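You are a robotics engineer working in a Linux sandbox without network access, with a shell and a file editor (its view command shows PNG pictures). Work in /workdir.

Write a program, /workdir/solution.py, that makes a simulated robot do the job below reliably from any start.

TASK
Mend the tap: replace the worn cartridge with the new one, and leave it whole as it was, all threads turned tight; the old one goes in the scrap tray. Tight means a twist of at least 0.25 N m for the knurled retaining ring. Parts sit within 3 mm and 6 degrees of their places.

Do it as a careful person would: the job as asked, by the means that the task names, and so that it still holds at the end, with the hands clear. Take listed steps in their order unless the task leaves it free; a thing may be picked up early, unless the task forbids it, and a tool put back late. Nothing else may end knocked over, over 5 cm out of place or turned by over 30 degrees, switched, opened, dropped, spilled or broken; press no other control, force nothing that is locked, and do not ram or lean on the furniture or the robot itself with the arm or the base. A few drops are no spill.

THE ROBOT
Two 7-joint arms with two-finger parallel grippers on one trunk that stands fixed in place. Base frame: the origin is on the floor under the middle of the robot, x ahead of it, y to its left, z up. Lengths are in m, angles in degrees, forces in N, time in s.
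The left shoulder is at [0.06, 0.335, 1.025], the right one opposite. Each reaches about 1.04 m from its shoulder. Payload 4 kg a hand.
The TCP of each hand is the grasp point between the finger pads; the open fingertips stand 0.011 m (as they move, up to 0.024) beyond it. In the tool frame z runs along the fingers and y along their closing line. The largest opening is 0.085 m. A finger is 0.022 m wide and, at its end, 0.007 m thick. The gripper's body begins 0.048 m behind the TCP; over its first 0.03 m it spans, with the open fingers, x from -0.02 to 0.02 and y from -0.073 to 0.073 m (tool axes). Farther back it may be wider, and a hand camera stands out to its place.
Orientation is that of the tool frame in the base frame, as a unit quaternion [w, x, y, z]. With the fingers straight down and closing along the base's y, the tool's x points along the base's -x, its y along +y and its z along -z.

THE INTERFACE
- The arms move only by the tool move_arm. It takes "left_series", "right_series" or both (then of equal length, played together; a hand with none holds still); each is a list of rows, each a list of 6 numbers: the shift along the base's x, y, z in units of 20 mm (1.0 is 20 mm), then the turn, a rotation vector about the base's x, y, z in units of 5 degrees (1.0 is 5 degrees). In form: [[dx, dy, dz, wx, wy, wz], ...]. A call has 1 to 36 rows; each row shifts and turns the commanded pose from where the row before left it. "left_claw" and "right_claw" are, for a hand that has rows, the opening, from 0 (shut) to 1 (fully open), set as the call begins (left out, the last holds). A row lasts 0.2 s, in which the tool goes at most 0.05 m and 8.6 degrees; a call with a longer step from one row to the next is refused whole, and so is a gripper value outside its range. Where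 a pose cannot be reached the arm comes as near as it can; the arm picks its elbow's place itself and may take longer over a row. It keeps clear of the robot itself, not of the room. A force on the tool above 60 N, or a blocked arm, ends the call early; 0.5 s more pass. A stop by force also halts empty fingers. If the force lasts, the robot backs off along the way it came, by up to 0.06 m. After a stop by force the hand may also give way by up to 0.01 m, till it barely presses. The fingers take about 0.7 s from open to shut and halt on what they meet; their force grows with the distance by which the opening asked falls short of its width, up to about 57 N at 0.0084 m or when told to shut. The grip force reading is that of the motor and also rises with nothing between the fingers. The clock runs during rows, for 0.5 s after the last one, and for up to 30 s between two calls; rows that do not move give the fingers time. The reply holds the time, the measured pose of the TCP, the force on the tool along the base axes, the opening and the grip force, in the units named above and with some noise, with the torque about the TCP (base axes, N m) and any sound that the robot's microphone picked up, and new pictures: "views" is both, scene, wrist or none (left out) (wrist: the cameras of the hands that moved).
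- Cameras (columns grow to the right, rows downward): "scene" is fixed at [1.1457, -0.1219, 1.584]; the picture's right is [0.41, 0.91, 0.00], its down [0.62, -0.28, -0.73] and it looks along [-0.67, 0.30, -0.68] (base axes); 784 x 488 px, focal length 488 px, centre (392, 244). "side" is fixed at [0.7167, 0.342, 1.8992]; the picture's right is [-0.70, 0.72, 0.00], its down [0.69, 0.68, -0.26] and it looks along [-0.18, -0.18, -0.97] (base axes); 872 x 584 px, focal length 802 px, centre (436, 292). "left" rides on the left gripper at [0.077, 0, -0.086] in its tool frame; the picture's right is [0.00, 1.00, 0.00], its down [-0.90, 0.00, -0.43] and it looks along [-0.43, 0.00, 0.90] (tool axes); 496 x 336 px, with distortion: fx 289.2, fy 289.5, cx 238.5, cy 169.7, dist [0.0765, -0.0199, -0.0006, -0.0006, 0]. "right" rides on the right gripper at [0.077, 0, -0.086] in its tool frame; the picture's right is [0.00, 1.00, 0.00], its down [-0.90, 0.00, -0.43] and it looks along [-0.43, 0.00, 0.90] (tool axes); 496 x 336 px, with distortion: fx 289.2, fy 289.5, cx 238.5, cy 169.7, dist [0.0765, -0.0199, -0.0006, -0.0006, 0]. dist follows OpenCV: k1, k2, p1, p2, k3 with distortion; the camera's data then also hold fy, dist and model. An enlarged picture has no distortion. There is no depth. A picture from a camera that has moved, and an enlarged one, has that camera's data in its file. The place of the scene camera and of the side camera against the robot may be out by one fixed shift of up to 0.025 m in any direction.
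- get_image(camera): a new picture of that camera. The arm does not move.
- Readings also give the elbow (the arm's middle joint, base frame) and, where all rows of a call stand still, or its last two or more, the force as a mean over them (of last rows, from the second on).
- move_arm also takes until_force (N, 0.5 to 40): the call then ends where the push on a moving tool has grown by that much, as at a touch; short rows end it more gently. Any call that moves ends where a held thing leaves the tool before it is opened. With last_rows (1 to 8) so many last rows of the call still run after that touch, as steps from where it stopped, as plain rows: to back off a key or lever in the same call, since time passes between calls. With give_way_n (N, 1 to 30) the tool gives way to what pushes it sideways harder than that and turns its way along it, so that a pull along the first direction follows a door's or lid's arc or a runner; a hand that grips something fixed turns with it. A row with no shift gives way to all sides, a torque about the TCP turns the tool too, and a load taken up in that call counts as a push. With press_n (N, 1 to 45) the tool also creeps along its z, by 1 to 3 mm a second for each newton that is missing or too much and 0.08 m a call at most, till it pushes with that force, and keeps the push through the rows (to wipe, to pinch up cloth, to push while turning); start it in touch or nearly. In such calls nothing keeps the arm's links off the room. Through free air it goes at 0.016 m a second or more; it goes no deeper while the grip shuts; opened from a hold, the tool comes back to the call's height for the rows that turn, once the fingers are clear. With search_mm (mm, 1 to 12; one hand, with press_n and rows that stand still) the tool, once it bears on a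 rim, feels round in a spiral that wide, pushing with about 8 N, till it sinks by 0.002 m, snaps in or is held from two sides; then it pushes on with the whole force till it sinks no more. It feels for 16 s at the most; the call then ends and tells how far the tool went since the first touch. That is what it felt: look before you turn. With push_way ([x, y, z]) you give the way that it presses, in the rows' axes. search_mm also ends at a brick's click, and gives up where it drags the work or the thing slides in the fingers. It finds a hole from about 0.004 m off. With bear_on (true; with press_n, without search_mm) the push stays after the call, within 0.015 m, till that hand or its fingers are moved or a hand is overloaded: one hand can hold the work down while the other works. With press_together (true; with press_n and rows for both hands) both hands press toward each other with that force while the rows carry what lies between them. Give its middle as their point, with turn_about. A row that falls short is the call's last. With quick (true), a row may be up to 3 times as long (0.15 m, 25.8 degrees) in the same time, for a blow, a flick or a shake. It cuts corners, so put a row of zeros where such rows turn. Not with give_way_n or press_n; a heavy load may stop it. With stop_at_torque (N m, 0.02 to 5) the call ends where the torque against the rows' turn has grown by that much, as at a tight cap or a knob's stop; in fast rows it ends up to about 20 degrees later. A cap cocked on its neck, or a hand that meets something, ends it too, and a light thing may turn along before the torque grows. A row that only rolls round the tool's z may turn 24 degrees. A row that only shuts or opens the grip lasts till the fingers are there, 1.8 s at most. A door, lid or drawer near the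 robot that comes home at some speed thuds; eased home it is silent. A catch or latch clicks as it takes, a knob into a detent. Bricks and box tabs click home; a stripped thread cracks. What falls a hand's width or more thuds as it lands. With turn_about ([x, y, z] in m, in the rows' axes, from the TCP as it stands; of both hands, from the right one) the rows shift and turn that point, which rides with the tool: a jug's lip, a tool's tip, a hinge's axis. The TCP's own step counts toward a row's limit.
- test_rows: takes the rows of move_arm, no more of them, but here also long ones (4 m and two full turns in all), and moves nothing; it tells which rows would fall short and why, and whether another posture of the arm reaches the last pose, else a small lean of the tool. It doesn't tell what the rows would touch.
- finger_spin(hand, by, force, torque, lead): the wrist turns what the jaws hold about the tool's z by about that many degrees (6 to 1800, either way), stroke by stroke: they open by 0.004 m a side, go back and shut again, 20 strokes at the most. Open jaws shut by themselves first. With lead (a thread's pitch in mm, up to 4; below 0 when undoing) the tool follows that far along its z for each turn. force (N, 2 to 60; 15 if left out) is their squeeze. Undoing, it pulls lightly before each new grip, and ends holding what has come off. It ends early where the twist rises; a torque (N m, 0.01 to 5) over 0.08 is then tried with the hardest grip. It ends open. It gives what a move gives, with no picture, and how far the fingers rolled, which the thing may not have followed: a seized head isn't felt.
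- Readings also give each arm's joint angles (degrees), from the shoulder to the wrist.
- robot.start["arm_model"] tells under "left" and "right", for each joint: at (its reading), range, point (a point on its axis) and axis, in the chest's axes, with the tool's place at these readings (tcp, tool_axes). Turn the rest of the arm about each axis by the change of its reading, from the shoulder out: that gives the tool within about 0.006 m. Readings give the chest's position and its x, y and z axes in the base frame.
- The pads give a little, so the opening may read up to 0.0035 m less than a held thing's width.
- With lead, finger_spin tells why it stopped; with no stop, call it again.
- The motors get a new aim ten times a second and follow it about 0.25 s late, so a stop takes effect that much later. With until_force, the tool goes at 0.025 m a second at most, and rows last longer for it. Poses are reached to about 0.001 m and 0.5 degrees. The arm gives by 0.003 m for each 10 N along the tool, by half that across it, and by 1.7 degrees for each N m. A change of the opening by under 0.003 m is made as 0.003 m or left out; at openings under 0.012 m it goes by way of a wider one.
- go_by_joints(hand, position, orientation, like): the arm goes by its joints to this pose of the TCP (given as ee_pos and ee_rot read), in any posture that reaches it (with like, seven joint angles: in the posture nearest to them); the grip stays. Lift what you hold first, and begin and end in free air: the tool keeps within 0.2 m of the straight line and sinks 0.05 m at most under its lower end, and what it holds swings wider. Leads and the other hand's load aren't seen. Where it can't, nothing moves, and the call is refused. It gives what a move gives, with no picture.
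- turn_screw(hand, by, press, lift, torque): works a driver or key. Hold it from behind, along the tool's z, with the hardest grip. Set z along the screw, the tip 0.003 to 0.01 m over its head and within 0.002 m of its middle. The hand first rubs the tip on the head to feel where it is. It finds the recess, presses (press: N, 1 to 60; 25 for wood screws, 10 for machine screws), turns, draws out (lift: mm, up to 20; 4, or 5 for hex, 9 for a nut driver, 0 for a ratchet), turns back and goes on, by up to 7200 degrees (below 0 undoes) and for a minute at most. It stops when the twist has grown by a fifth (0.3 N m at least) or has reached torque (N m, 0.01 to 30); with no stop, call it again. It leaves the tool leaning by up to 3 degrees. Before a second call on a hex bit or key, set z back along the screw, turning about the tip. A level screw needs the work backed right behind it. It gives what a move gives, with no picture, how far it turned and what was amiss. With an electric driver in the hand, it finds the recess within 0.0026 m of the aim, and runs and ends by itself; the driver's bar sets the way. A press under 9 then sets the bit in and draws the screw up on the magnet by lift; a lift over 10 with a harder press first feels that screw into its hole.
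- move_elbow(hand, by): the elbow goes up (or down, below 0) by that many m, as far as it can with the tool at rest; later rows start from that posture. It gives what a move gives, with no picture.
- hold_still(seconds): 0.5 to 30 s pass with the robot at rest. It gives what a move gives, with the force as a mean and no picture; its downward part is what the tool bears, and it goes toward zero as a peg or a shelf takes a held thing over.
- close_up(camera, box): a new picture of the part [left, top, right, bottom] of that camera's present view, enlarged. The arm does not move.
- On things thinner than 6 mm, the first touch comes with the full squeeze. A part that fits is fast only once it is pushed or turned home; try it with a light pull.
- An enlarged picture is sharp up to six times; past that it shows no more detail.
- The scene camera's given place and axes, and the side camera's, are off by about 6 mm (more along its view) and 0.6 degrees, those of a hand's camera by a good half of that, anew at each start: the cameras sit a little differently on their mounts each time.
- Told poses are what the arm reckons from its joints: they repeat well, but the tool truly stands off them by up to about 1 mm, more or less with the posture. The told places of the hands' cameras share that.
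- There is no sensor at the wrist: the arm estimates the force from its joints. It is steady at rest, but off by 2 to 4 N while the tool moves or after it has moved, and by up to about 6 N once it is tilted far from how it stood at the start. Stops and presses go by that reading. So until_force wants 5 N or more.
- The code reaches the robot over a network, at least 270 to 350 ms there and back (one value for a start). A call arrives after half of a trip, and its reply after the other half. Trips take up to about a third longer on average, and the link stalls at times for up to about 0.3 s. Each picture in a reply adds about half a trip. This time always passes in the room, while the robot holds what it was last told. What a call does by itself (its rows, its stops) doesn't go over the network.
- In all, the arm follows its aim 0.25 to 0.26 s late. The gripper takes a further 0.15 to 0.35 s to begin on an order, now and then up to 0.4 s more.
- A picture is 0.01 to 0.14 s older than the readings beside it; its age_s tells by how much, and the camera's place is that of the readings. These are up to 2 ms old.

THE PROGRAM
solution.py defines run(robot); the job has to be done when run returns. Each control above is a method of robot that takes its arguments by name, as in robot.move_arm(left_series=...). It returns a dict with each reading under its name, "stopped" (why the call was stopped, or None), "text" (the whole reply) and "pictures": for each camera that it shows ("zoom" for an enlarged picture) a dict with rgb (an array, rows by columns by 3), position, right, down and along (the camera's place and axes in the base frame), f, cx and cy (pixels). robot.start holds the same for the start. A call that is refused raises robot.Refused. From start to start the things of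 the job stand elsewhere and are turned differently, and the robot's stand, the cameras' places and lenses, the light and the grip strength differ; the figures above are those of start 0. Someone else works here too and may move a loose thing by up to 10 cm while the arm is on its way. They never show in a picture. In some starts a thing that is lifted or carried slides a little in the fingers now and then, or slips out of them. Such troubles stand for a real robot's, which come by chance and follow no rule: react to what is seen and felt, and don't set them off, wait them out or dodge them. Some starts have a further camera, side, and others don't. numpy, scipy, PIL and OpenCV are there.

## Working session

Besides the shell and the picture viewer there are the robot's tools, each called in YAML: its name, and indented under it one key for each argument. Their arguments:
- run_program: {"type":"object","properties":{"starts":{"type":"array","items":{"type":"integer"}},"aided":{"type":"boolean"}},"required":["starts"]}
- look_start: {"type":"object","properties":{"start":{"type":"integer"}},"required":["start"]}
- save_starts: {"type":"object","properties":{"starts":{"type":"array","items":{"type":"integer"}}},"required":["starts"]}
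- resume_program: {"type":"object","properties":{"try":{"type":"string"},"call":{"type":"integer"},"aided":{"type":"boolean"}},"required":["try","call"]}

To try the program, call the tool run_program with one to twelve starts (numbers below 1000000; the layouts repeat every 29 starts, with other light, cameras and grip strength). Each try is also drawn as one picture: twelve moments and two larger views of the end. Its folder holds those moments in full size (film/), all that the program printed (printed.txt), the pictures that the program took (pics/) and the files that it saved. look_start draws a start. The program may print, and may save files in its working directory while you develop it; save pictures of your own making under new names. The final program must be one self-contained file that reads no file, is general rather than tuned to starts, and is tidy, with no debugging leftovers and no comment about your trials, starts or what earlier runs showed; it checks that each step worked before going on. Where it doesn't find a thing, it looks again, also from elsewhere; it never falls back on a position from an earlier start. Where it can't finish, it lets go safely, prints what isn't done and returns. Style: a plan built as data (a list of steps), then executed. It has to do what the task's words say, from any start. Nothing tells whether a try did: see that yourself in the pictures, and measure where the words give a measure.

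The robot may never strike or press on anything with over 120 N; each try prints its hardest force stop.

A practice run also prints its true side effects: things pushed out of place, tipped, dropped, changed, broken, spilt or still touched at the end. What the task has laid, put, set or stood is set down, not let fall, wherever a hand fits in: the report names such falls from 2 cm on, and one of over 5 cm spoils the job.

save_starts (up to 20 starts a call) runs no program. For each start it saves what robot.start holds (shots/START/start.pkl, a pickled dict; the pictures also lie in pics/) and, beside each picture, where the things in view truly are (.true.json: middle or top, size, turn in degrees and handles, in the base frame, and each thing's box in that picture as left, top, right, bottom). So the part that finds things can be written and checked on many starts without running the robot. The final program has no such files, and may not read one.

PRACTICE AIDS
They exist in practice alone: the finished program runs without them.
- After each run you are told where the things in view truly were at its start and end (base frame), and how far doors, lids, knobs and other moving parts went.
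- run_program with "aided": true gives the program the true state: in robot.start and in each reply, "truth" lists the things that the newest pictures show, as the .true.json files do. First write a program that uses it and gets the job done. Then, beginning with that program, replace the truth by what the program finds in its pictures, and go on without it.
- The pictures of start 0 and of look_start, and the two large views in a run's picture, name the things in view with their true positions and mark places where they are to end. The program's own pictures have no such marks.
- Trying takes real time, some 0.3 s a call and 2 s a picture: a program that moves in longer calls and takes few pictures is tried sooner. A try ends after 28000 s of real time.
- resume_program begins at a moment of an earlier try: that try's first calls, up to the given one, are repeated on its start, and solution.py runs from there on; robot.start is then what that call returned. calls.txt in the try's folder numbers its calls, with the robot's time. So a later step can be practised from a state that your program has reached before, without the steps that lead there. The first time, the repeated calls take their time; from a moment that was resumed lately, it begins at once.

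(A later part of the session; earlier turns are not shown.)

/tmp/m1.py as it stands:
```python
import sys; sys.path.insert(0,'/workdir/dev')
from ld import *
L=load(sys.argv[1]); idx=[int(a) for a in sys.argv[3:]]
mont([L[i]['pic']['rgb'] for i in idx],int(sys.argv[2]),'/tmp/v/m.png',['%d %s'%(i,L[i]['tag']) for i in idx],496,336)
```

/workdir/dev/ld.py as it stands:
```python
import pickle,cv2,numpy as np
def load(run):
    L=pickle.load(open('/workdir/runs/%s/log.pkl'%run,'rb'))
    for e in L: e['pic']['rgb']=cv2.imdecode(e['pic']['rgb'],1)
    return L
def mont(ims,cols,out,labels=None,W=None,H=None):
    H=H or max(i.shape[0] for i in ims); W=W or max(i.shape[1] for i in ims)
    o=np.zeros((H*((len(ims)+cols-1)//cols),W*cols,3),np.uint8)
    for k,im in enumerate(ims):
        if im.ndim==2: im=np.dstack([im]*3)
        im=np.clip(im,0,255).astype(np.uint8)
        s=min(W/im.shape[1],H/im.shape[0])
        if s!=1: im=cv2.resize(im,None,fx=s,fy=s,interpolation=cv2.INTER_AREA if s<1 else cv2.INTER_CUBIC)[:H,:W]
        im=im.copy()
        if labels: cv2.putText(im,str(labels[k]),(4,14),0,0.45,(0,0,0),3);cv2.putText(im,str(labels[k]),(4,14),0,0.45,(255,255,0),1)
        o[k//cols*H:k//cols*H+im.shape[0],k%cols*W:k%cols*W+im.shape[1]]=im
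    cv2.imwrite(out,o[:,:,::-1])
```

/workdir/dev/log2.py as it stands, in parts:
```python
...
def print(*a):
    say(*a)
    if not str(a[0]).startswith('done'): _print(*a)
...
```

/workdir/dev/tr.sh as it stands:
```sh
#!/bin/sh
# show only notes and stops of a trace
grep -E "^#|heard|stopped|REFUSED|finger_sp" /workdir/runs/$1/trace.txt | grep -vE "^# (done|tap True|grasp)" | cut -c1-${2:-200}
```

```bash
cd /workdir; sh dev/tr.sh 022_start0 230; n=$(grep -n "STEP set_on handle" runs/022_start0/trace.txt | head -1 | cut -d: -f1); tail -n +$n runs/022_start0/trace.txt | cut -c1-210 | grep -v "^#" | head -90
```

```text
# STEP put_aside ring after call 54
# find ring [0.68] [0.5836, 0.3278, 0.9526] tilt 0.0 err [0.6, -1.2, 0.4] true tilt 0 over seat 0.9
# pin  ring [0.71] [0.5839, 0.3276, 0.953] tilt 0.0 err [0.9, -1.4, 0.8] true tilt 0 over seat 1.3
# place ring [0.283, -0.05, 0.008] tilt 0 reach 0.43 room 0.077 crowd 0.000
# find ring [0.66] [0.4184, 0.5641, 0.8498] tilt 0.1 err [0.4, -0.9, -0.4] true tilt 0 
# STEP scrap worn cartridge after call 114
# find worn cartridge [0.69] [0.5835, 0.3273, 0.9282] tilt 0.0 err [-0.5, -0.7, 0.2] true tilt 0 over seat 0.5
# pin  worn cartridge [0.8] [0.5834, 0.3273, 0.9295] tilt 0.0 err [-0.6, -0.7, 1.5] true tilt 0 over seat 1.8
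# STEP set_on new cartridge after call 139
# find new cartridge [0.64] [0.6358, 0.1427, 0.8497] tilt 0.0 err [-1.2, -0.3, -0.3] true tilt 0 
# choice new cartridge twist -40 lean 0 crowd 0.017
# pin  new cartridge [0.86] [0.6366, 0.1427, 0.8499] tilt 0.0 err [-0.4, -0.3, -0.1] true tilt 0 
# held new cartridge q 0.94 [0.5843, 0.3267, 0.9797] tilt 0.4 err [0.0, -1.3, -0.3] true tilt 0 vs expected [0.3, 0.8, -0.7]
# find new cartridge [0.72] [0.5834, 0.3272, 0.9288] tilt 0.0 err [0.4, -0.8, 0.8] true tilt 0 over seat 1.0
# pin  new cartridge [0.9] [0.5835, 0.3272, 0.9293] tilt 0.0 err [0.5, -0.8, 1.3] true tilt 0 over seat 1.6
# STEP set_on ring after call 163
# find ring [0.62] [0.4187, 0.5639, 0.8498] tilt 0.1 err [0.7, -1.1, -0.4] true tilt 0 
# choice ring twist 0 lean 0 crowd 0.000
# pin  ring [0.8] [0.4185, 0.5638, 0.8501] tilt 0.1 err [0.5, -1.2, -0.1] true tilt 0 
# held ring q 0.97 [0.5851, 0.3283, 1.0107] tilt 0.5 err [1.0, -0.7, 1.5] true tilt 0 vs expected [1.3, 0.2, -1.0]
# find ring [0.63] [0.584, 0.3277, 0.9569] tilt 0.0 err [-0.0, -1.3, 0.7] true tilt 0 over seat 5.2
# pin  ring [0.74] [0.5843, 0.3276, 0.9576] tilt 0.0 err [0.3, -1.4, 1.4] true tilt 0 over seat 5.9
# STEP screw_down after call 187
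# find ring [0.69] [0.584, 0.3277, 0.9571] tilt 0.0 err [0.0, -1.3, 0.9] true tilt 0 over seat 5.3
# pin  ring [0.73] [0.5844, 0.3276, 0.9578] tilt 0.0 err [0.4, -1.4, 1.6] true tilt 0 over seat 6.1
199 t576 finger_sp by=1200 force=30 lead=1.5 torque=0.3 -> [0.5836, 0.3279, 0.9757] y101.3 l0.8 F[1.8, 0.3, -0.3] w0.0748 g0 j3 -14 ['fingers rolled: 915.0', 'strokes: 7', 'stopped: the twist at the wrist rose to the torque asked 
# find ring [0.67] [0.5842, 0.3277, 0.9525] tilt 0.0 err [0.2, -1.3, 0.3] true tilt 0 over seat 0.8
# pin  ring [0.71] [0.5844, 0.3277, 0.9532] tilt 0.0 err [0.4, -1.3, 1.0] true tilt 0 over seat 1.5
# STEP tighten after call 204
# find ring [0.66] [0.5841, 0.3277, 0.9526] tilt 0.0 err [0.1, -1.3, 0.4] true tilt 0 over seat 0.9
# pin  ring [0.72] [0.5842, 0.3276, 0.9532] tilt 0.0 err [0.2, -1.4, 1.0] true tilt 0 over seat 1.5
# the ring holds a twist of 0.67 N m
# STEP set_on handle after call 215
# find handle [0.57] [0.3431, 0.4327, 0.8827] tilt 177.8 err [-0.2, -1.2, -1.3] true tilt 180 yaw err -1.2 
# choice handle twist -27 lean 14 crowd 0.019
# pin  handle [0.67] [0.3429, 0.4328, 0.8825] tilt 177.8 err [-0.2, -1.1, -1.4] true tilt 180 yaw err -0.5 
# place handle [0.283, -0.005, 0.01] tilt 180 reach 0.38 room 0.092 crowd 0.000
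# find handle [0.65] [0.3786, 0.5446, 0.8838] tilt 179.9 err [-0.0, -1.1, -0.2] true tilt 180 yaw err 1.6 
# choice handle twist -1 lean -34 crowd 0.036
# pin  handle [0.74] [0.3795, 0.5453, 0.8837] tilt 179.9 err [0.9, -0.4, -0.3] true tilt 180 yaw err 1.6 
# place handle [0.283, -0.027, 0.02] tilt 90 reach 0.40 room 0.094 crowd 0.001
# find handle [0.51] [0.3864, 0.5686, 0.8699] tilt 90.0 err [1.1, -1.8, 3.8] true tilt 90 yaw err 1.2 
# choice handle twist -62 lean -34 crowd 0.016
# pin  handle [0.54] [0.3869, 0.5689, 0.8697] tilt 90.0 err [1.0, -1.7, 3.6] true tilt 90 yaw err -0.3 
# place handle [0.351, -0.027, 0.024] tilt 0 reach 0.39 room 0.085 crowd 0.001
# find handle [0.62] [0.3442, 0.5928, 0.8498] tilt 0.1 err [0.0, -0.8, -0.2] true tilt 0 yaw err -0.6 
# choice handle twist -27 lean 0 crowd 0.000
# pin  handle [0.73] [0.3442, 0.5928, 0.8498] tilt 0.1 err [-0.2, -0.4, -0.2] true tilt 0 yaw err 0.6 
287 t742 move_arm series=[0.0, 0.0, 134.5, 0.0, 0.0, 0.0] -> [0.3445, 0.593, 1.0652] y-163.6 l0.1 F[-0.2, -0.3, -0.6] w0.0000 g42 j3 -6 ['heard: thud', 'stopped in row 6 (left hand): the held thing left the tool; the commanded pos
# set the handle on: it slipped out of the fingers
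# STEP recover after call 287
# STEP set_on handle after call 288
# find handle [0.12] None 
# search handle views 4 127s [0.4047, 0.5975, 0.8688] tilt 89.6 err [0.0, -0.9, 0.4] true tilt 90 yaw err -0.3 [(0.51, 89, [0.419, 0.622, 0.867]), (0.36, 88, [0.36, 0.707, 0.869]), (0.36, 91, [0.423, 0.666, 0.868])]
# choice handle twist -126 lean 50 crowd 0.041
# pin  handle [0.61] [0.4049, 0.5979, 0.8687] tilt 89.6 err [0.2, -0.4, 0.3] true tilt 90 yaw err 0.1 
# set the handle on: the fingers met something on their way to the handle
# STEP recover after call 305
# STEP set_on handle after call 311
# find handle [0.34] None 
# search handle views 3 114s [0.5883, 0.5918, 0.8693] tilt 86.1 err [166.3, -50.9, 0.4] true tilt 90 yaw err -46.5 [(0.5, 86, [0.582, 0.564, 0.868]), (0.49, 90, [0.419, 0.622, 0.868]), (0.46, 94, [0.568, 0.558, 0.866])]
# choice handle twist 20 lean -18 crowd 0.053
# pin  handle [0.25] None 
# set the handle on: the handle is not where it was seen
# STEP recover after call 324
# set the handle on: the arm does not get to its pose
# STEP recover after call 328
# set the handle on: the arm does not get to its pose
# STEP recover after call 332
# STEP set_on handle after call 336
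# set the handle on: the arm does not get to its pose
# STEP recover after call 339
# set the handle on: the arm does not get to its pose
# STEP recover after call 343
# STEP set_on handle after call 344
# find handle [0.33] None 
# search handle views 3 150s [0.5769, 0.5155, 0.8673] tilt 91.0 err [178.3, -100.8, -4.7] true tilt 90 yaw err -42.9 [(0.5, 91, [0.604, 0.524, 0.863]), (0.47, 91, [0.581, 0.544, 0.865]), (0.43, 90, [0.593, 0.554, 0.864])]
# choice handle twist 30 lean 26 crowd 0.006
# pin  handle [0.39] None 
# set the handle on: the handle is not where it was seen
# STEP recover after call 356
# STEP set_on handle after call 359
# find handle [0.45] [0.5766, 0.5174, 0.8673] tilt 91.0 err [177.9, -99.4, -4.7] true tilt 90 yaw err -43.8 
# choice handle twist 29 lean 26 crowd 0.007
# pin  handle [0.36] None 
# set the handle on: the handle is not where it was seen
# STEP recover after call 365
# STEP stand_clear after call 368
# not done: set the handle on; press the handle home; take the hands clear
216 t607 move_arm series=[-242.7, 89.0, 0.0, 0.0, 0.0, 16.9] claw=1.0 -> [0.3407, 0.4169, 1.0652] y-163.7 l0.2 F[0.8, -0.2, -2.1] w0.0853 g0 j3 8 
217 get_image left [pic 31]
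218 t610 move_arm series=[-16.1, 18.5, 0.0, 0.9, -14.3, -24.0] claw=0.72 -> [0.3258, 0.4353, 1.0652] y172.3 l14.1 F[0.0, 0.5, -0.5] w0.0612 g0 j3 17 
219 t612 move_arm series=[0.0, 0.0, -117.8, -0.0, 0.0, 0.0] -> [0.3251, 0.4351, 0.9474] y172.3 l13.9 F[0.1, 0.3, -0.7] w0.0612 g0 j3 21 
220 get_image left [pic 32]
221 close_up left [pic 33]
222 t614 move_arm series=[4.6, -0.7, -19.6, 0.0, -0.0, 0.7] -> [0.3291, 0.4352, 0.9278] y172.8 l14.0 F[0.7, 0.2, 0.0] w0.0612 g0 j3 21 
223 t617 move_arm force=7 series=[9.6, -1.3, -38.8, -0.0, 0.0, 0.0] -> [0.3399, 0.434, 0.8887] y172.8 l14.0 F[1.4, -0.3, -0.6] w0.0612 g0 j3 20 
224 t620 move_arm series=[0.0, 0.0, 0.0, 0.0, 0.0, 0.0] claw=0.0 -> [0.34, 0.4339, 0.889] y172.8 l14.0 F[1.3, -0.4, -0.4] w0.0380 g56 j3 20 
225 t622 move_arm series=[0.0, 0.0, 55.0, 0.0, 0.0, 0.0] -> [0.3399, 0.4334, 0.9441] y172.8 l14.0 F[0.4, 1.1, -2.6] w0.0380 g56 j3 20 
226 t624 move_arm series=[0.0, 0.0, 121.2, 0.0, 0.0, 0.0] -> [0.3394, 0.4333, 1.0656] y172.8 l14.0 F[-0.2, 0.7, -2.2] w0.0380 g56 j3 17 
227 t626 move_arm series=[37.1, 110.6, -0.0, -0.2, 2.3, 38.4] -> [0.3772, 0.5444, 1.065] y-148.9 l11.9 F[-0.2, 0.2, -1.1] w0.0380 g56 j3 20 
228 get_image left [pic 34]
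229 t628 move_arm series=[0.0, -0.0, -114.3, -0.0, 0.0, 0.0] -> [0.3766, 0.5437, 0.9506] y-148.9 l11.9 F[-0.1, 1.5, -1.4] w0.0380 g56 j3 20 
230 t631 move_arm force=7 series=[0.0, -0.0, -40.0, -0.0, 0.0, 0.0] -> [0.3773, 0.5442, 0.9109] y-148.9 l11.9 F[0.8, 1.0, -1.7] w0.0380 g56 j3 19 
231 t635 move_arm force=7 series=[0.0, -0.0, -30.0, 0.0, 0.0, 0.0] -> [0.3768, 0.5442, 0.8897] y-148.9 l11.9 F[-0.2, 1.3, 0.6] w0.0380 g56 j3 18 
232 t636 move_arm series=[0.0, 0.0, 0.0, 0.0, 0.0, 0.0] claw=0.72 -> [0.3769, 0.5442, 0.8897] y-148.9 l11.9 F[0.3, 1.4, 0.0] w0.0612 g0 j3 18 
233 t638 move_arm series=[-7.1, -4.2, 39.1, 0.0, 0.0, -0.0] -> [0.3701, 0.5393, 0.9286] y-149.0 l11.9 F[1.8, 1.8, -1.5] w0.0612 g0 j3 20 
234 t640 move_arm series=[0.0, 0.0, 55.0, 0.0, 0.0, 0.0] -> [0.3696, 0.5396, 0.9837] y-149.0 l11.9 F[0.0, 0.8, -1.1] w0.0612 g0 j3 20 
235 t642 move_arm series=[0.0, 0.0, 80.9, 0.0, 0.0, 0.0] -> [0.3694, 0.5398, 1.0648] y-149.0 l11.9 F[1.1, 0.5, -1.2] w0.0612 g0 j3 20 
236 t644 move_arm series=[17.4, -8.2, 0.0, -6.1, 10.2, -0.2] claw=1.0 -> [0.3873, 0.531, 1.0642] y-148.9 l0.2 F[0.6, -0.4, 1.0] w0.0853 g0 j3 20 
237 get_image left [pic 35]
238 t646 move_arm series=[26.6, 35.2, 0.0, -13.6, 22.1, 1.6] claw=0.72 -> [0.4133, 0.567, 1.0646] y-147.2 l26.1 F[-0.3, -1.5, -0.5] w0.0612 g0 j3 21 
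239 t648 move_arm series=[-0.0, 0.0, -127.2, -4.4, 6.7, 0.0] -> [0.4137, 0.5672, 0.9376] y-147.1 l34.0 F[-0.4, -2.0, -0.9] w0.0612 g0 j3 19 
240 get_image left [pic 36]
241 close_up left [pic 37]
242 t650 move_arm series=[-8.5, -5.4, -16.7, 0.0, -0.0, -0.0] -> [0.4049, 0.5608, 0.9206] y-147.2 l34.1 F[0.0, -0.7, -0.6] w0.0612 g0 j3 19 
243 t654 move_arm force=7 series=[-18.8, -12.0, -33.2, -0.0, 0.0, -0.0] -> [0.386, 0.5493, 0.8874] y-147.2 l34.1 F[-0.5, -0.9, -0.2] w0.0612 g0 j3 19 
244 t655 move_arm series=[0.0, 0.0, 0.0, 0.0, 0.0, 0.0] claw=0.0 -> [0.3862, 0.5494, 0.8877] y-147.2 l34.1 F[-0.3, -0.8, -0.2] w0.0380 g57 j3 19 
245 t657 move_arm series=[0.0, 0.0, 55.0, 0.0, 0.0, 0.0] -> [0.3869, 0.5489, 0.9428] y-147.2 l34.1 F[-0.6, -0.8, -2.4] w0.0380 g56 j3 21 
246 t659 move_arm series=[0.0, 0.0, 122.1, 4.4, -6.7, -0.0] -> [0.3865, 0.5485, 1.0652] y-147.4 l25.9 F[-0.1, -1.4, -2.7] w0.0380 g57 j3 21 
247 t663 move_arm series=[-0.8, 25.4, 0.0, -0.4, -90.2, -41.0] -> [0.385, 0.5748, 1.0647] y152.2 l56.0 F[1.3, 1.1, -2.7] w0.0380 g57 j3 -16 
248 get_image left [pic 38]
249 t666 move_arm series=[0.0, 0.0, -127.0, -0.0, 0.0, 0.0] -> [0.3851, 0.5744, 0.9377] y151.7 l55.7 F[0.2, 0.7, -2.5] w0.0380 g58 j3 -15 
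250 t669 move_arm force=7 series=[0.0, 0.0, -40.0, 0.0, -0.0, -0.0] -> [0.3856, 0.5745, 0.8979] y151.7 l55.7 F[0.8, 1.6, -1.3] w0.0380 g57 j3 -16 
251 t672 move_arm force=7 series=[0.0, 0.0, -30.0, -0.0, 0.0, 0.0] -> [0.3849, 0.5749, 0.8783] y151.8 l55.9 F[0.4, 0.6, -0.2] w0.0380 g58 j3 -16 
252 t674 move_arm series=[0.0, 0.0, 0.0, 0.0, 0.0, 0.0] claw=0.72 -> [0.3849, 0.5749, 0.8783] y151.7 l55.9 F[0.8, 0.3, -0.9] w0.0612 g0 j3 -16 
253 t675 move_arm series=[-29.2, 15.6, 22.4, -0.0, 0.0, 0.0] -> [0.3554, 0.5899, 0.901] y151.7 l55.9 F[1.6, 0.6, -2.3] w0.0612 g0 j3 -14 
254 t678 move_arm series=[0.0, 0.0, 55.0, 0.0, 0.0, 0.0] -> [0.3556, 0.5894, 0.9562] y151.7 l55.9 F[0.3, 1.3, -3.8] w0.0612 g0 j3 -13 
255 t680 move_arm series=[0.0, 0.0, 109.0, 0.0, 0.0, 0.0] -> [0.3559, 0.5898, 1.0653] y151.8 l55.8 F[0.7, 0.6, -2.0] w0.0612 g0 j3 -13 
256 t683 move_arm series=[47.5, -42.7, 0.0, 2.5, 62.0, 50.9] claw=1.0 -> [0.4037, 0.5469, 1.065] y-148.1 l0.3 F[0.6, 0.9, -0.4] w0.0853 g0 j3 12 
257 get_image left [pic 39]
258 t686 move_arm series=[27.6, -1.6, 0.0, 0.2, 37.9, -55.1] claw=0.72 -> [0.4313, 0.5451, 1.0652] y153.3 l34.1 F[0.2, -0.2, -0.4] w0.0612 g0 j3 3 
259 t688 move_arm series=[0.0, 0.0, -127.3, 0.0, 0.0, 0.0] -> [0.4308, 0.5455, 0.9375] y153.4 l34.1 F[0.1, 0.2, -0.9] w0.0612 g0 j3 3 
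260 get_image left [pic 40]
261 close_up left [pic 41]
262 t691 move_arm series=[-9.9, 4.4, -16.8, 0.0, -0.0, -1.6] -> [0.421, 0.5493, 0.9209] y151.5 l34.0 F[0.9, 0.2, -0.7] w0.0612 g0 j3 2 
263 t694 move_arm force=7 series=[-19.7, 10.6, -33.2, -0.0, 0.0, -0.0] -> [0.4012, 0.5603, 0.8874] y151.5 l34.0 F[0.5, -0.3, 0.4] w0.0612 g0 j3 3 
264 t696 move_arm series=[0.0, 0.0, 0.0, 0.0, 0.0, 0.0] claw=0.0 -> [0.4013, 0.5604, 0.8877] y151.5 l34.1 F[0.8, -0.3, 0.3] w0.0397 g56 j3 3 
265 t698 move_arm series=[0.0, 0.0, 55.0, 0.0, 0.0, 0.0] -> [0.4007, 0.5606, 0.9424] y151.5 l34.1 F[0.1, 0.4, -2.0] w0.0397 g56 j3 3 
266 t700 move_arm series=[0.0, 0.0, 122.3, 0.0, 0.0, 0.0] -> [0.4012, 0.5605, 1.0653] y151.5 l34.1 F[0.2, 0.1, -2.0] w0.0397 g56 j3 3 
267 t705 move_arm series=[-57.5, 13.8, 0.0, 79.7, -88.7, 83.2] -> [0.3435, 0.5753, 1.0649] y-78.9 l56.0 F[1.9, 1.7, -2.4] w0.0397 g56 j3 24 
268 get_image left [pic 42]
269 t708 move_arm series=[0.0, 0.0, -138.3, 0.0, -0.0, 0.0] -> [0.3436, 0.5749, 0.9265] y-78.6 l55.8 F[1.2, 1.6, -0.6] w0.0397 g56 j3 24 
270 t711 move_arm force=7 series=[0.0, -0.0, -40.0, -0.0, 0.0, -0.0] -> [0.3438, 0.5754, 0.8865] y-78.5 l55.9 F[1.3, 1.8, 0.5] w0.0397 g56 j3 24 
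271 t714 move_arm force=7 series=[0.0, -0.0, -30.0, 0.0, -0.0, 0.0] -> [0.3434, 0.5751, 0.8719] y-78.5 l55.9 F[0.4, 1.8, 0.9] w0.0397 g56 j3 23 
272 t715 move_arm force=7 series=[0.2, -0.1, -15.5, -0.0, 0.2, 0.0] -> [0.3437, 0.5748, 0.8719] y-78.5 l55.9 F[1.4, 1.0, 2.1] w0.0397 g56 j3 23 
273 t716 move_arm series=[0.0, 0.0, 0.0, 0.0, 0.0, 0.0] claw=0.72 -> [0.3436, 0.5748, 0.8719] y-78.5 l55.9 F[1.3, 1.9, 0.5] w0.0615 g0 j3 23 
274 t718 move_arm series=[6.5, -32.5, 22.4, -0.0, 0.0, -0.0] -> [0.3502, 0.5429, 0.8934] y-78.5 l55.9 F[-0.1, 4.2, -1.2] w0.0615 g0 j3 21 
275 t720 move_arm series=[0.0, 0.0, 55.0, 0.0, 0.0, 0.0] -> [0.3495, 0.5426, 0.9494] y-78.6 l55.8 F[1.1, 2.0, -1.5] w0.0615 g0 j3 21 
276 t722 move_arm series=[0.0, 0.0, 115.4, 0.0, 0.0, 0.0] -> [0.3497, 0.5429, 1.0645] y-78.5 l55.8 F[0.6, 1.3, -1.0] w0.0615 g0 j3 21 
277 t726 move_arm series=[5.0, 53.5, -0.0, -60.1, 15.6, -51.0] claw=1.0 -> [0.3559, 0.5969, 1.0646] y-138.5 l0.3 F[0.4, -0.9, -2.2] w0.0853 g0 j3 -4 
278 get_image left [pic 43]
279 t728 move_arm series=[-10.9, -3.0, -0.0, -0.0, -0.0, -26.3] claw=0.72 -> [0.3447, 0.5935, 1.0642] y-165.1 l0.2 F[1.5, 0.3, -1.6] w0.0612 g0 j3 -6 
280 t730 move_arm series=[0.0, 0.0, -129.5, -0.0, -0.0, 0.0] -> [0.3447, 0.5933, 0.9344] y-165.1 l0.2 F[0.8, 0.5, 0.0] w0.0612 g0 j3 -5 
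281 get_image left [pic 44]
282 close_up left [pic 45]
283 t733 move_arm series=[-0.0, -0.0, -20.0, -0.0, -0.0, 1.3] -> [0.3449, 0.5932, 0.9148] y-163.6 l0.2 F[0.1, 0.3, 0.4] w0.0612 g0 j3 -5 
284 t736 move_arm force=7 series=[0.0, 0.0, -40.0, -0.0, -0.0, 0.0] -> [0.3453, 0.5932, 0.8749] y-163.6 l0.2 F[-0.3, 0.3, 0.9] w0.0612 g0 j3 -6 
285 t738 move_arm series=[0.0, 0.0, 0.0, 0.0, 0.0, 0.0] claw=0.0 -> [0.3454, 0.5933, 0.8752] y-163.6 l0.2 F[-0.2, 0.5, 1.0] w0.0391 g57 j3 -6 
286 t740 move_arm series=[0.0, 0.0, 55.0, 0.0, 0.0, 0.0] -> [0.3448, 0.5933, 0.9302] y-163.6 l0.2 F[1.2, 0.4, -2.5] w0.0391 g57 j3 -7 
287 t742 move_arm series=[0.0, 0.0, 134.5, 0.0, 0.0, 0.0] -> [0.3445, 0.593, 1.0652] y-163.6 l0.1 F[-0.2, -0.3, -0.6] w0.0000 g42 j3 -6 ['heard: thud', 'stopped in row 6 (left hand): the held thing left the too
288 t744 move_arm series=[0.0, 0.0, 0.0, 0.0, 0.0, 0.0] claw=0.824 -> [0.3445, 0.593, 1.0652] y-163.6 l0.2 F[-0.4, -0.3, -0.5] w0.0705 g0 j3 -6 
289 t746 move_arm series=[13.4, 7.0, -0.5, -0.1, -0.0, 25.2] claw=1.0 -> [0.3581, 0.5994, 1.0644] y-138.4 l0.1 F[-0.6, -0.1, -1.6] w0.0853 g0 j3 -2 
290 get_image left [pic 46]
291 t765 move_arm series=[0.0, -0.0, 30.0, -0.0, 0.0, -70.0] claw=1.0 -> [0.3578, 0.5997, 1.0942] y151.3 l0.1 F[1.1, 0.4, -0.6] w0.0853 g0 j3 -11 
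292 get_image left [pic 47]
293 t788 move_arm series=[0.0, -0.0, -0.0, -0.0, -0.0, 140.0] claw=1.0 -> [0.3574, 0.5997, 1.0947] y-68.4 l0.1 F[-0.1, 0.3, -1.5] w0.0853 g0 j3 7 
294 get_image left [pic 48]
295 t815 move_arm series=[-98.7, 99.3, 30.0, -0.0, -0.0, -50.3] claw=1.0 -> [0.2583, 0.6992, 1.124] y-118.7 l0.3 F[0.9, -0.9, 0.1] w0.0853 g0 j3 7 
296 get_image left [pic 49]
297 t829 move_arm series=[160.2, -76.9, -60.0, -0.0, -0.0, -24.0] claw=1.0 -> [0.4194, 0.6221, 1.0642] y-142.7 l0.3 F[-0.5, 0.9, 0.0] w0.0853 g0 j3 -4 
298 get_image left [pic 50]
299 t835 move_arm series=[-16.6, 40.2, 0.0, -22.6, -53.3, -122.3] claw=0.72 -> [0.4027, 0.6616, 1.0641] y84.8 l38.6 F[-0.1, -0.8, -1.5] w0.0612 g0 j3 -37 
300 t837 move_arm series=[0.0, 0.0, -141.3, -13.8, 14.5, -0.0] -> [0.4025, 0.6613, 0.9228] y91.6 l49.9 F[-1.8, -1.1, -1.7] w0.0612 g0 j3 -31 
301 get_image left [pic 51]
302 close_up left [pic 52]
303 t839 move_arm series=[0.4, -14.9, -13.0, -0.0, 0.0, 0.4] -> [0.4036, 0.647, 0.9104] y92.0 l49.9 F[-0.3, -0.5, -0.7] w0.0615 g0 j3 -32 
304 t841 move_arm force=7 series=[1.1, -30.6, -25.7, 0.0, 0.0, -0.0] -> [0.4033, 0.6468, 0.9104] y92.1 l49.9 F[-0.9, -1.1, -1.2] w0.0612 g0 j3 -32 
305 t842 move_arm force=7 series=[1.0, -29.8, -25.7, -0.1, 0.4, -0.2] -> [0.4035, 0.6459, 0.9103] y91.8 l49.9 F[-0.9, -1.7, -0.1] w0.0612 g0 j3 -32 
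```

```bash
cd /workdir; grep -vE "^#" runs/022_start0/trace.txt | awk '$1>=303 && $1<=345' | cut -c1-330; ls runs/022_start0 runs/022_start0/film; python - <<'E'
import sys; sys.path.insert(0,'dev')
from ld import *
L=load('022_start0')
for i,l in enumerate(L):
    if i>44: print(i,l['n'],l['tag'],l['cam'],l['zoom'])
E
python /tmp/m1.py 022_start0 3 46 47 48 49 50 51 52 53 54
```

```text
303 t839 move_arm series=[0.4, -14.9, -13.0, -0.0, 0.0, 0.4] -> [0.4036, 0.647, 0.9104] y92.0 l49.9 F[-0.3, -0.5, -0.7] w0.0615 g0 j3 -32 
304 t841 move_arm force=7 series=[1.1, -30.6, -25.7, 0.0, 0.0, -0.0] -> [0.4033, 0.6468, 0.9104] y92.1 l49.9 F[-0.9, -1.1, -1.2] w0.0612 g0 j3 -32 
305 t842 move_arm force=7 series=[1.0, -29.8, -25.7, -0.1, 0.4, -0.2] -> [0.4035, 0.6459, 0.9103] y91.8 l49.9 F[-0.9, -1.7, -0.1] w0.0612 g0 j3 -32 
306 t844 move_arm series=[0.0, 0.0, 0.0, 0.0, 0.0, 0.0] claw=0.861 -> [0.4035, 0.6458, 0.9094] y92.1 l49.7 F[-0.9, -2.1, -1.8] w0.0731 g0 j3 -31 
307 t846 move_arm series=[-1.2, 30.6, 25.7, 0.0, -0.0, -0.0] -> [0.4022, 0.6758, 0.9347] y92.1 l49.7 F[-0.6, -1.6, -2.9] w0.0731 g0 j3 -31 
308 t848 move_arm series=[0.0, 0.0, 55.0, 0.0, 0.0, 0.0] -> [0.4016, 0.6767, 0.9832] y92.0 l49.6 F[-0.4, -1.2, -3.7] w0.0731 g0 j3 -43 ['left hand out of reach, approached as far as the arm can: row 5 (row 5: joint 6 at its end (1 is at the should']
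309 t849 move_arm series=[0.7, -0.2, 7.8, -0.4, -0.4, -0.0] -> [0.4027, 0.6763, 0.9875] y92.3 l49.9 F[-0.4, -1.1, -3.8] w0.0731 g0 j3 -43 ['left hand out of reach, approached as far as the arm can: row 1 (row 1: joint 6 at its end (1 is at the should']
310 t850 move_arm series=[-0.4, 0.2, 3.5, -0.1, 0.2, -0.6] -> [0.402, 0.6775, 0.9892] y92.1 l49.5 F[-0.8, -0.6, -3.5] w0.0731 g0 j3 -41 
311 t852 move_arm series=[0.0, 0.0, 75.5, 14.2, -14.1, 0.0] -> [0.4016, 0.6777, 1.0662] y85.7 l38.5 F[-0.1, -0.4, -2.3] w0.0731 g0 j3 -46 
312 t854 move_elbo by=0.2 -> [0.4018, 0.6773, 1.0651] y85.6 l38.6 F[-0.6, 0.1, -2.8] w0.0731 g0 j3 -18 ['left hand out of reach, approached as far as the arm can: row 1']
313 t859 move_arm series=[17.7, -54.5, -0.4, 20.8, 54.0, 123.2] claw=1.0 -> [0.4204, 0.6232, 1.0654] y-141.4 l0.1 F[-0.6, 1.0, -0.6] w0.0853 g0 j3 15 
314 get_image left [pic 53]
315 t882 move_arm series=[-0.0, -0.0, 30.0, 0.0, -0.0, -70.0] claw=1.0 -> [0.4197, 0.6236, 1.0957] y148.7 l0.2 F[0.4, -0.1, -1.7] w0.0853 g0 j3 2 
316 get_image left [pic 54]
317 t903 move_arm series=[0.0, 0.0, 0.0, 0.0, -0.0, 140.0] claw=1.0 -> [0.4199, 0.6239, 1.0951] y-71.4 l0.1 F[0.9, -0.2, -0.8] w0.0853 g0 j3 28 
318 get_image left [pic 55]
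319 t933 move_arm series=[162.9, -59.2, -30.0, 0.0, 0.0, -82.8] claw=1.0 -> [0.5824, 0.5645, 1.0651] y-154.0 l0.3 F[0.3, 0.3, -1.1] w0.0853 g0 j3 9 
320 get_image left [pic 56]
321 t936 move_arm series=[16.5, 38.9, -0.0, -7.1, 3.2, 19.0] claw=0.72 -> [0.5991, 0.6032, 1.0651] y-135.1 l7.9 F[0.1, -0.6, -0.9] w0.0612 g0 j3 10 
322 t938 move_arm series=[0.0, -0.0, -120.7, -5.3, 10.8, -0.0] -> [0.5988, 0.6029, 0.9449] y-134.6 l18.0 F[-0.3, -0.9, -1.5] w0.0612 g0 j3 10 
323 get_image left [pic 57]
324 close_up left [pic 58]
325 t941 move_arm series=[0.0, 0.0, 0.0, 0.0, 0.0, 0.0] claw=0.861 -> [0.5988, 0.6029, 0.9452] y-134.6 l18.0 F[-0.2, -0.9, -1.6] w0.0731 g0 j3 10 
326 t942 move_arm series=[0.0, 0.0, 55.0, 0.0, 0.0, 0.0] -> [0.5982, 0.6028, 0.9581] y-134.5 l17.9 F[0.1, -1.6, -2.4] w0.0731 g0 j3 -6 ['left hand out of reach, approached as far as the arm can: row 2 (row 2: joint 6 at its end (1 is at the should']
327 t944 move_arm series=[0.6, 0.1, 41.8, -0.1, 0.1, -0.1] -> [0.5963, 0.6027, 0.9787] y-134.1 l16.6 F[0.0, -1.1, -3.0] w0.0731 g0 j3 1 ['left hand out of reach, approached as far as the arm can: row 3 (row 3: joint 6 at its end (1 is at the should']
328 t945 move_arm series=[2.5, 0.2, 21.2, -0.9, 1.2, -0.6] -> [0.5955, 0.6034, 0.9911] y-134.3 l15.6 F[-0.1, -1.2, -1.1] w0.0731 g0 j3 1 ['left hand out of reach, approached as far as the arm can: row 2 (row 2: joint 6 at its end (1 is at the should']
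329 t947 move_arm series=[0.0, 0.0, 0.0, 0.0, 0.0, 0.0] claw=1.0 -> [0.5955, 0.6035, 0.9911] y-134.3 l15.7 F[-0.1, -1.2, -1.3] w0.0853 g0 j3 1 
330 t948 move_arm series=[0.0, 0.0, 55.0, 0.0, 0.0, 0.0] -> [0.5932, 0.6025, 1.0011] y-134.3 l15.4 F[-0.2, -0.4, -2.2] w0.0853 g0 j3 -7 ['left hand out of reach, approached as far as the arm can: row 2 (row 2: joint 6 at its end (1 is at the should']
331 t949 move_arm series=[2.3, 0.9, 45.0, -0.3, 0.0, 0.0] -> [0.593, 0.6013, 1.0062] y-134.3 l15.0 F[1.1, -0.1, -2.7] w0.0853 g0 j3 -7 ['left hand out of reach, approached as far as the arm can: row 1 (row 1: joint 6 at its end (1 is at the should']
332 t950 move_arm series=[2.5, 2.1, 39.9, -0.6, 0.3, 0.1] -> [0.5926, 0.6018, 1.0094] y-134.3 l14.8 F[0.8, -1.0, -2.6] w0.0853 g0 j3 -7 ['left hand out of reach, approached as far as the arm can: row 1 (row 1: joint 6 at its end (1 is at the should']
333 t952 move_arm series=[0.0, 0.0, 0.0, 0.0, 0.0, 0.0] claw=1.0 -> [0.5927, 0.6016, 1.009] y-134.3 l14.9 F[1.0, -1.0, -2.6] w0.0853 g0 j3 -7 
334 t953 move_arm series=[0.0, 0.0, 55.0, 0.0, 0.0, 0.0] -> [0.5913, 0.6009, 1.0138] y-134.3 l14.9 F[0.3, -0.6, -1.8] w0.0853 g0 j3 -7 ['left hand out of reach, approached as far as the arm can: row 1 (row 1: joint 6 at its end (1 is at the should']
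335 t954 move_arm series=[1.3, 0.9, 50.6, 0.0, -0.1, 0.0] -> [0.5911, 0.6005, 1.0181] y-134.2 l14.4 F[0.4, 0.2, -1.3] w0.0853 g0 j3 -7 ['left hand out of reach, approached as far as the arm can: row 1 (row 1: joint 6 at its end (1 is at the should']
336 t955 move_arm series=[1.5, 1.3, 46.3, -0.4, 0.1, -0.1] -> [0.5902, 0.6004, 1.0217] y-134.3 l14.3 F[0.7, -0.2, -1.9] w0.0853 g0 j3 -7 ['left hand out of reach, approached as far as the arm can: row 1 (row 1: joint 6 at its end (1 is at the should']
337 t956 move_arm series=[0.0, 0.0, 43.0, 0.0, 0.0, 0.0] -> [0.5884, 0.5993, 1.0273] y-134.2 l14.3 F[0.6, -0.5, -1.8] w0.0853 g0 j3 -7 ['left hand out of reach, approached as far as the arm can: row 1 (row 1: joint 6 at its end (1 is at the should']
338 t957 move_arm series=[1.8, 1.1, 37.4, -0.0, -0.0, -0.1] -> [0.5885, 0.599, 1.0308] y-134.3 l13.8 F[0.8, 0.2, -1.3] w0.0853 g0 j3 -7 ['left hand out of reach, approached as far as the arm can: row 1 (row 1: joint 6 at its end (1 is at the should']
339 t959 move_arm series=[1.7, 1.4, 33.9, -0.5, 0.2, -0.0] -> [0.587, 0.5992, 1.0423] y-133.9 l13.1 F[0.3, -0.4, -1.4] w0.0853 g0 j3 -16 ['left hand out of reach, approached as far as the arm can: row 2 (row 2: joint 6 at its end (1 is at the should']
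340 t960 move_arm series=[0.0, 0.0, 0.0, 0.0, 0.0, 0.0] claw=1.0 -> [0.5871, 0.599, 1.0423] y-133.9 l13.1 F[0.3, -0.3, -1.4] w0.0853 g0 j3 -16 
341 t962 move_arm series=[0.0, 0.0, 22.4, 0.0, 0.0, 0.0] -> [0.5844, 0.5985, 1.0522] y-133.9 l12.5 F[1.3, -0.8, -1.6] w0.0853 g0 j3 -16 ['left hand out of reach, approached as far as the arm can: row 2 (row 2: joint 6 at its end (1 is at the should']
342 t963 move_arm series=[2.6, 0.7, 12.5, -0.3, 0.6, 0.0] -> [0.5848, 0.5986, 1.0589] y-133.9 l11.7 F[-0.1, -0.8, -1.6] w0.0853 g0 j3 -16 ['left hand out of reach, approached as far as the arm can: row 2 (row 2: joint 6 at its end (1 is at the should']
343 t964 move_arm series=[2.2, 0.6, 5.8, -0.7, 1.4, -0.0] -> [0.5852, 0.5981, 1.0588] y-134.0 l11.7 F[0.0, -1.0, -1.3] w0.0853 g0 j3 -11 ['left hand out of reach, approached as far as the arm can: row 1 (row 1: joint 6 at its end (1 is at the should']
344 t966 move_arm series=[0.0, 0.0, 0.0, 0.0, 0.0, 0.0] claw=1.0 -> [0.5847, 0.5983, 1.059] y-133.9 l11.8 F[0.1, -1.1, -0.9] w0.0853 g0 j3 -11 
345 t967 move_arm series=[-2.8, -34.5, 5.9, 9.0, -7.8, -22.3] claw=1.0 -> [0.5819, 0.5634, 1.0654] y-156.5 l0.3 F[0.6, 1.1, -1.7] w0.0853 g0 j3 -14 
runs/022_start0:
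calls.txt
film
film.png
log.pkl
my_ground_1.png
my_ground_2.png
my_ground_3.png
my_ground_4.png
pics
printed.txt
solution.py
state.pkl
states.pkl
trace.txt

runs/022_start0/film:
00_0s.png
01_32s.png
02_61s.png
03_94s.png
04_164s.png
05_228s.png
06_297s.png
07_369s.png
08_456s.png
09_675s.png
10_859s.png
11_1097s.png
45 282 set_on handle left True
46 290 set_on handle left False
47 292 set_on handle left False
48 294 set_on handle left False
49 296 set_on handle left False
50 298 set_on handle left False
51 301 set_on handle left False
52 302 set_on handle left True
53 314 set_on handle left False
54 316 set_on handle left False
55 318 set_on handle left False
56 320 set_on handle left False
57 323 set_on handle left False
58 324 set_on handle left True
59 346 set_on handle left False
60 348 set_on handle left False
61 350 set_on handle left False
62 352 set_on handle left False
63 355 set_on handle left False
64 356 set_on handle left True
65 361 set_on handle left False
66 364 set_on handle left False
67 365 set_on handle left True
```

View /tmp/v/m.png

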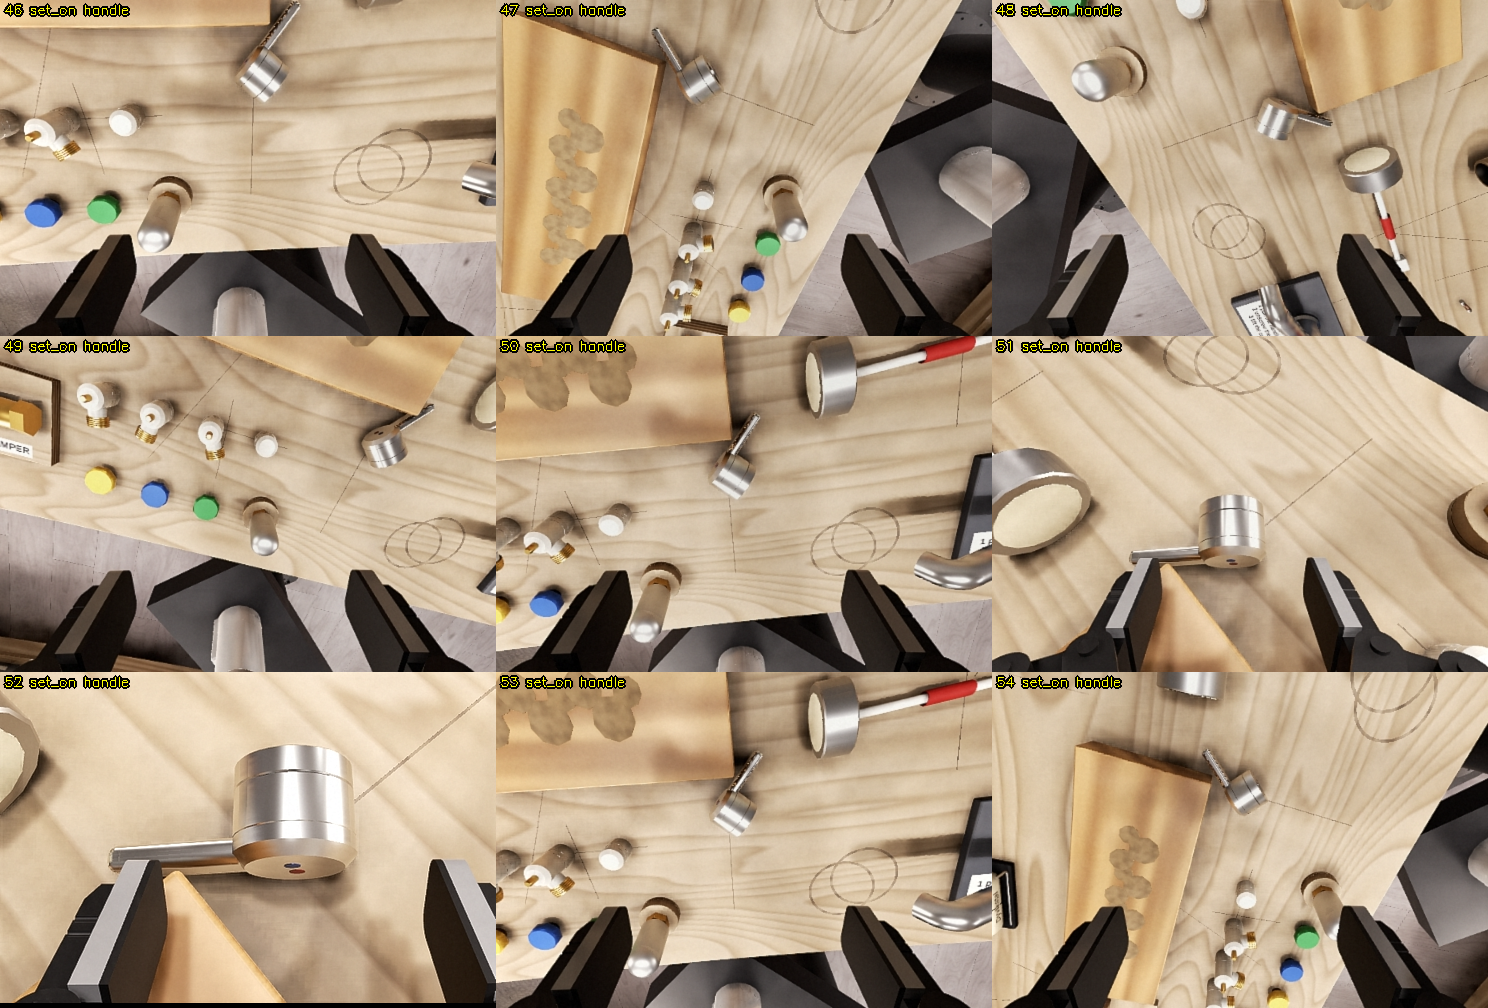

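```bash
cd /workdir; sed -n '1,400p' runs/022_start0/calls.txt | tail -3; grep -n "joint angles" -r runs/022_start0/printed.txt | head -2; python - <<'E'
import sys; sys.path.insert(0,'dev')
from ld import *
import numpy as np
L=load('022_start0')
for i in (51,52,57,58): print(L[i]['reply']['left_joint angles'], L[i]['reply']['left_elbow'], L[i]['reply']['left_ee_pos'])
print(L[52]['reply']['text'])
import pickle
s=pickle.load(open('shots/0/start.pkl','rb')); print(s['arm_model']['left']['range'])
E
```

```text
368 1090.0 s move_arm
369 1092.4 s move_arm
370 1097.2 s go_by_joints
[-70.4, 63.8, -31.3, 49.8, -6.2, 108.1, 134.0] [0.1799, 0.686, 1.2139] [0.4025, 0.6613, 0.9228]
[-70.4, 63.8, -31.3, 49.8, -6.2, 108.1, 134.0] [0.1799, 0.686, 1.2139] [0.4025, 0.6613, 0.9228]
[-28.3, 65.6, 9.7, 16.9, -13.9, 115.1, -15.8] [0.3949, 0.5171, 1.198] [0.5988, 0.6029, 0.9449]
[-28.3, 65.6, 9.7, 16.9, -13.9, 115.1, -15.8] [0.3949, 0.5171, 1.198] [0.5988, 0.6029, 0.9449]
clock: 836.8
left_ee_pos: [0.4025, 0.6613, 0.9228]
left_ee_rot: [0.292, 0.65, -0.632, 0.304]
left_ft_force: [-1.8, -1.1, -1.7]
left_wrist_torque: [-0.04, -0.16, 0.62]
left_width: 0.0612
left_grip_force: 0.1
left_joint angles: [-70.4, 63.8, -31.3, 49.8, -6.2, 108.1, 134.0]
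left_elbow: [0.1799, 0.686, 1.2139]
right_ee_pos: [0.3005, -0.4997, 1.2398]
right_ee_rot: [0.154, -0.455, 0.873, 0.08]
right_ft_force: [0.7, 0.7, 1.2]
right_wrist_torque: [-0.05, -0.14, 0.09]
right_width: 0.0853
right_grip_force: 0.1
right_joint angles: [-47.0, 1.1, 8.6, 73.2, -20.3, 111.6, -76.0]
right_elbow: [0.0619, -0.3409, 1.4449]
left joints allow a turn about the tool's z of: [70.0, -330.0]
chest position: [-0.0001, 0.0, 1.0248]
chest axes: [[1.0, 0.0, 0.0], [0.0, 1.0, 0.0], [0.0, 0.0, 1.0]]
[[-175.0, 175.0], [-126.0, 126.0], [-175.0, 175.0], [2.0, 145.0], [-175.0, 175.0], [-117.0, 117.0], [-175.0, 175.0]]
```

```bash
cd /workdir; cat /tmp/t1.py; cat dev/ld.py; cat /tmp/g3.py
```

```text
import sys; sys.path.insert(0,'/workdir/dev')
exec(open('/workdir/dev/p1.py').read()+open('/workdir/dev/p2.py').read())
from ld import *
c_,s_=np.cos(np.radians(25.5)),np.sin(np.radians(25.5))
CAM=frame([0.077,0,-0.086],np.array([[0,1,0],[-c_,0,-s_],[-s_,0,c_]]).T)
WID={'calib':.085,'survey':.085,'start':.085,'far_mixe':.062,'pre_mixe':.062,'hold_mixe':.0392,'set_mixe':.062,'far_knur':.07,'pre_knur':.072,'hold_knur':.0493,'set_knur':.072,'far_worn':.046,'hold_worn':.024,'pre_tray':.024,'set_worn':.047,'far_new ':.046,'pre_new ':.046,'hold_new ':.024,'set_new':.047,'set_tight':.068,'set_handle_tap':.064,'end':.085,'slipped':.076}
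def mk(e,mount):
    h=e['cam']
    if h not in('left','right'): return View(e['pic'])
    return View(e['pic'],mount,View(e['pic']).told@inverse(CAM),WID[e['tag']])
def draw(v,shape,pose,im=None,col=(0,255,0),s=2):
    if im is None:
        im=cv2.resize(v.rgb,None,fx=s,fy=s,interpolation=cv2.INTER_CUBIC).clip(0,255).astype(np.uint8)
        c=cv2.resize(v.clear,None,fx=s,fy=s,interpolation=cv2.INTER_NEAREST); im[cv2.Canny((c*255).astype(np.uint8),50,100)>0]=(255,0,255)
    if shape is not None:
        p,_,_=seen_outline(v,shape,pose)
        for u in (v.project(carried(pose,p))+0.5)*s-0.5: cv2.circle(im,(int(np.clip(u[0],-99,9999)*16),int(np.clip(u[1],-99,9999)*16)),12,col,-1,cv2.LINE_AA,4)
    return im
def mk2(e,mount):
    r=e['reply']; h=e['cam']
    if h not in('left','right'): return View(e['pic'])
    return View(e['pic'],mount,frame(r[h+'_ee_pos'],Rotation.from_quat(np.roll(r[h+'_ee_rot'],-1)).as_matrix()),r[h+'_width'])
import pickle,cv2,numpy as np
def load(run):
    L=pickle.load(open('/workdir/runs/%s/log.pkl'%run,'rb'))
    for e in L: e['pic']['rgb']=cv2.imdecode(e['pic']['rgb'],1)
    return L
def mont(ims,cols,out,labels=None,W=None,H=None):
    H=H or max(i.shape[0] for i in ims); W=W or max(i.shape[1] for i in ims)
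    o=np.zeros((H*((len(ims)+cols-1)//cols),W*cols,3),np.uint8)
    for k,im in enumerate(ims):
        if im.ndim==2: im=np.dstack([im]*3)
        im=np.clip(im,0,255).astype(np.uint8)
        s=min(W/im.shape[1],H/im.shape[0])
        if s!=1: im=cv2.resize(im,None,fx=s,fy=s,interpolation=cv2.INTER_AREA if s<1 else cv2.INTER_CUBIC)[:H,:W]
        im=im.copy()
        if labels: cv2.putText(im,str(labels[k]),(4,14),0,0.45,(0,0,0),3);cv2.putText(im,str(labels[k]),(4,14),0,0.45,(255,255,0),1)
        o[k//cols*H:k//cols*H+im.shape[0],k%cols*W:k%cols*W+im.shape[1]]=im
    cv2.imwrite(out,o[:,:,::-1])
exec(open('/tmp/t1.py').read())
exec(open('/workdir/dev/p3.py').read()+open('/workdir/dev/p4.py').read())
import pickle,time
ims=[];lab=[]
for run in sys.argv[1:]:
  L=load(run); S=pickle.load(open('/workdir/runs/%s/state.pkl'%run,'rb'))
  V=lambda t:[mk2(e,S['mount']) for e in L if not e['zoom'] and e['cam']==S['arm'] and e['tag'].startswith(t)]
  t=time.time()
  G=Ground(S['tap'],V('measure'))
  for v in V('find_loose'): G.add(v,S['tap'])
  print(time.time()-t,G.wood)
  M=[v.from_above(G.centre,.42,.002) for v in V(('measure','find_loose'))]
  A=np.array([np.where(k[...,None],rgb,np.nan) for _,rgb,k in M]); med=np.nan_to_num(np.nanmedian(A,0))
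  im=med.copy(); im[G.distance==0]*=[1,0.4,0.4]; im[(np.abs(G.distance-0.04)<0.001)]=[0,160,0]; im[(np.abs(G.distance-0.06)<0.001)]=[0,0,255]
  ims+=[im]; lab+=[run]
mont(ims,3,'/tmp/v/m.png',lab,600,600)
```

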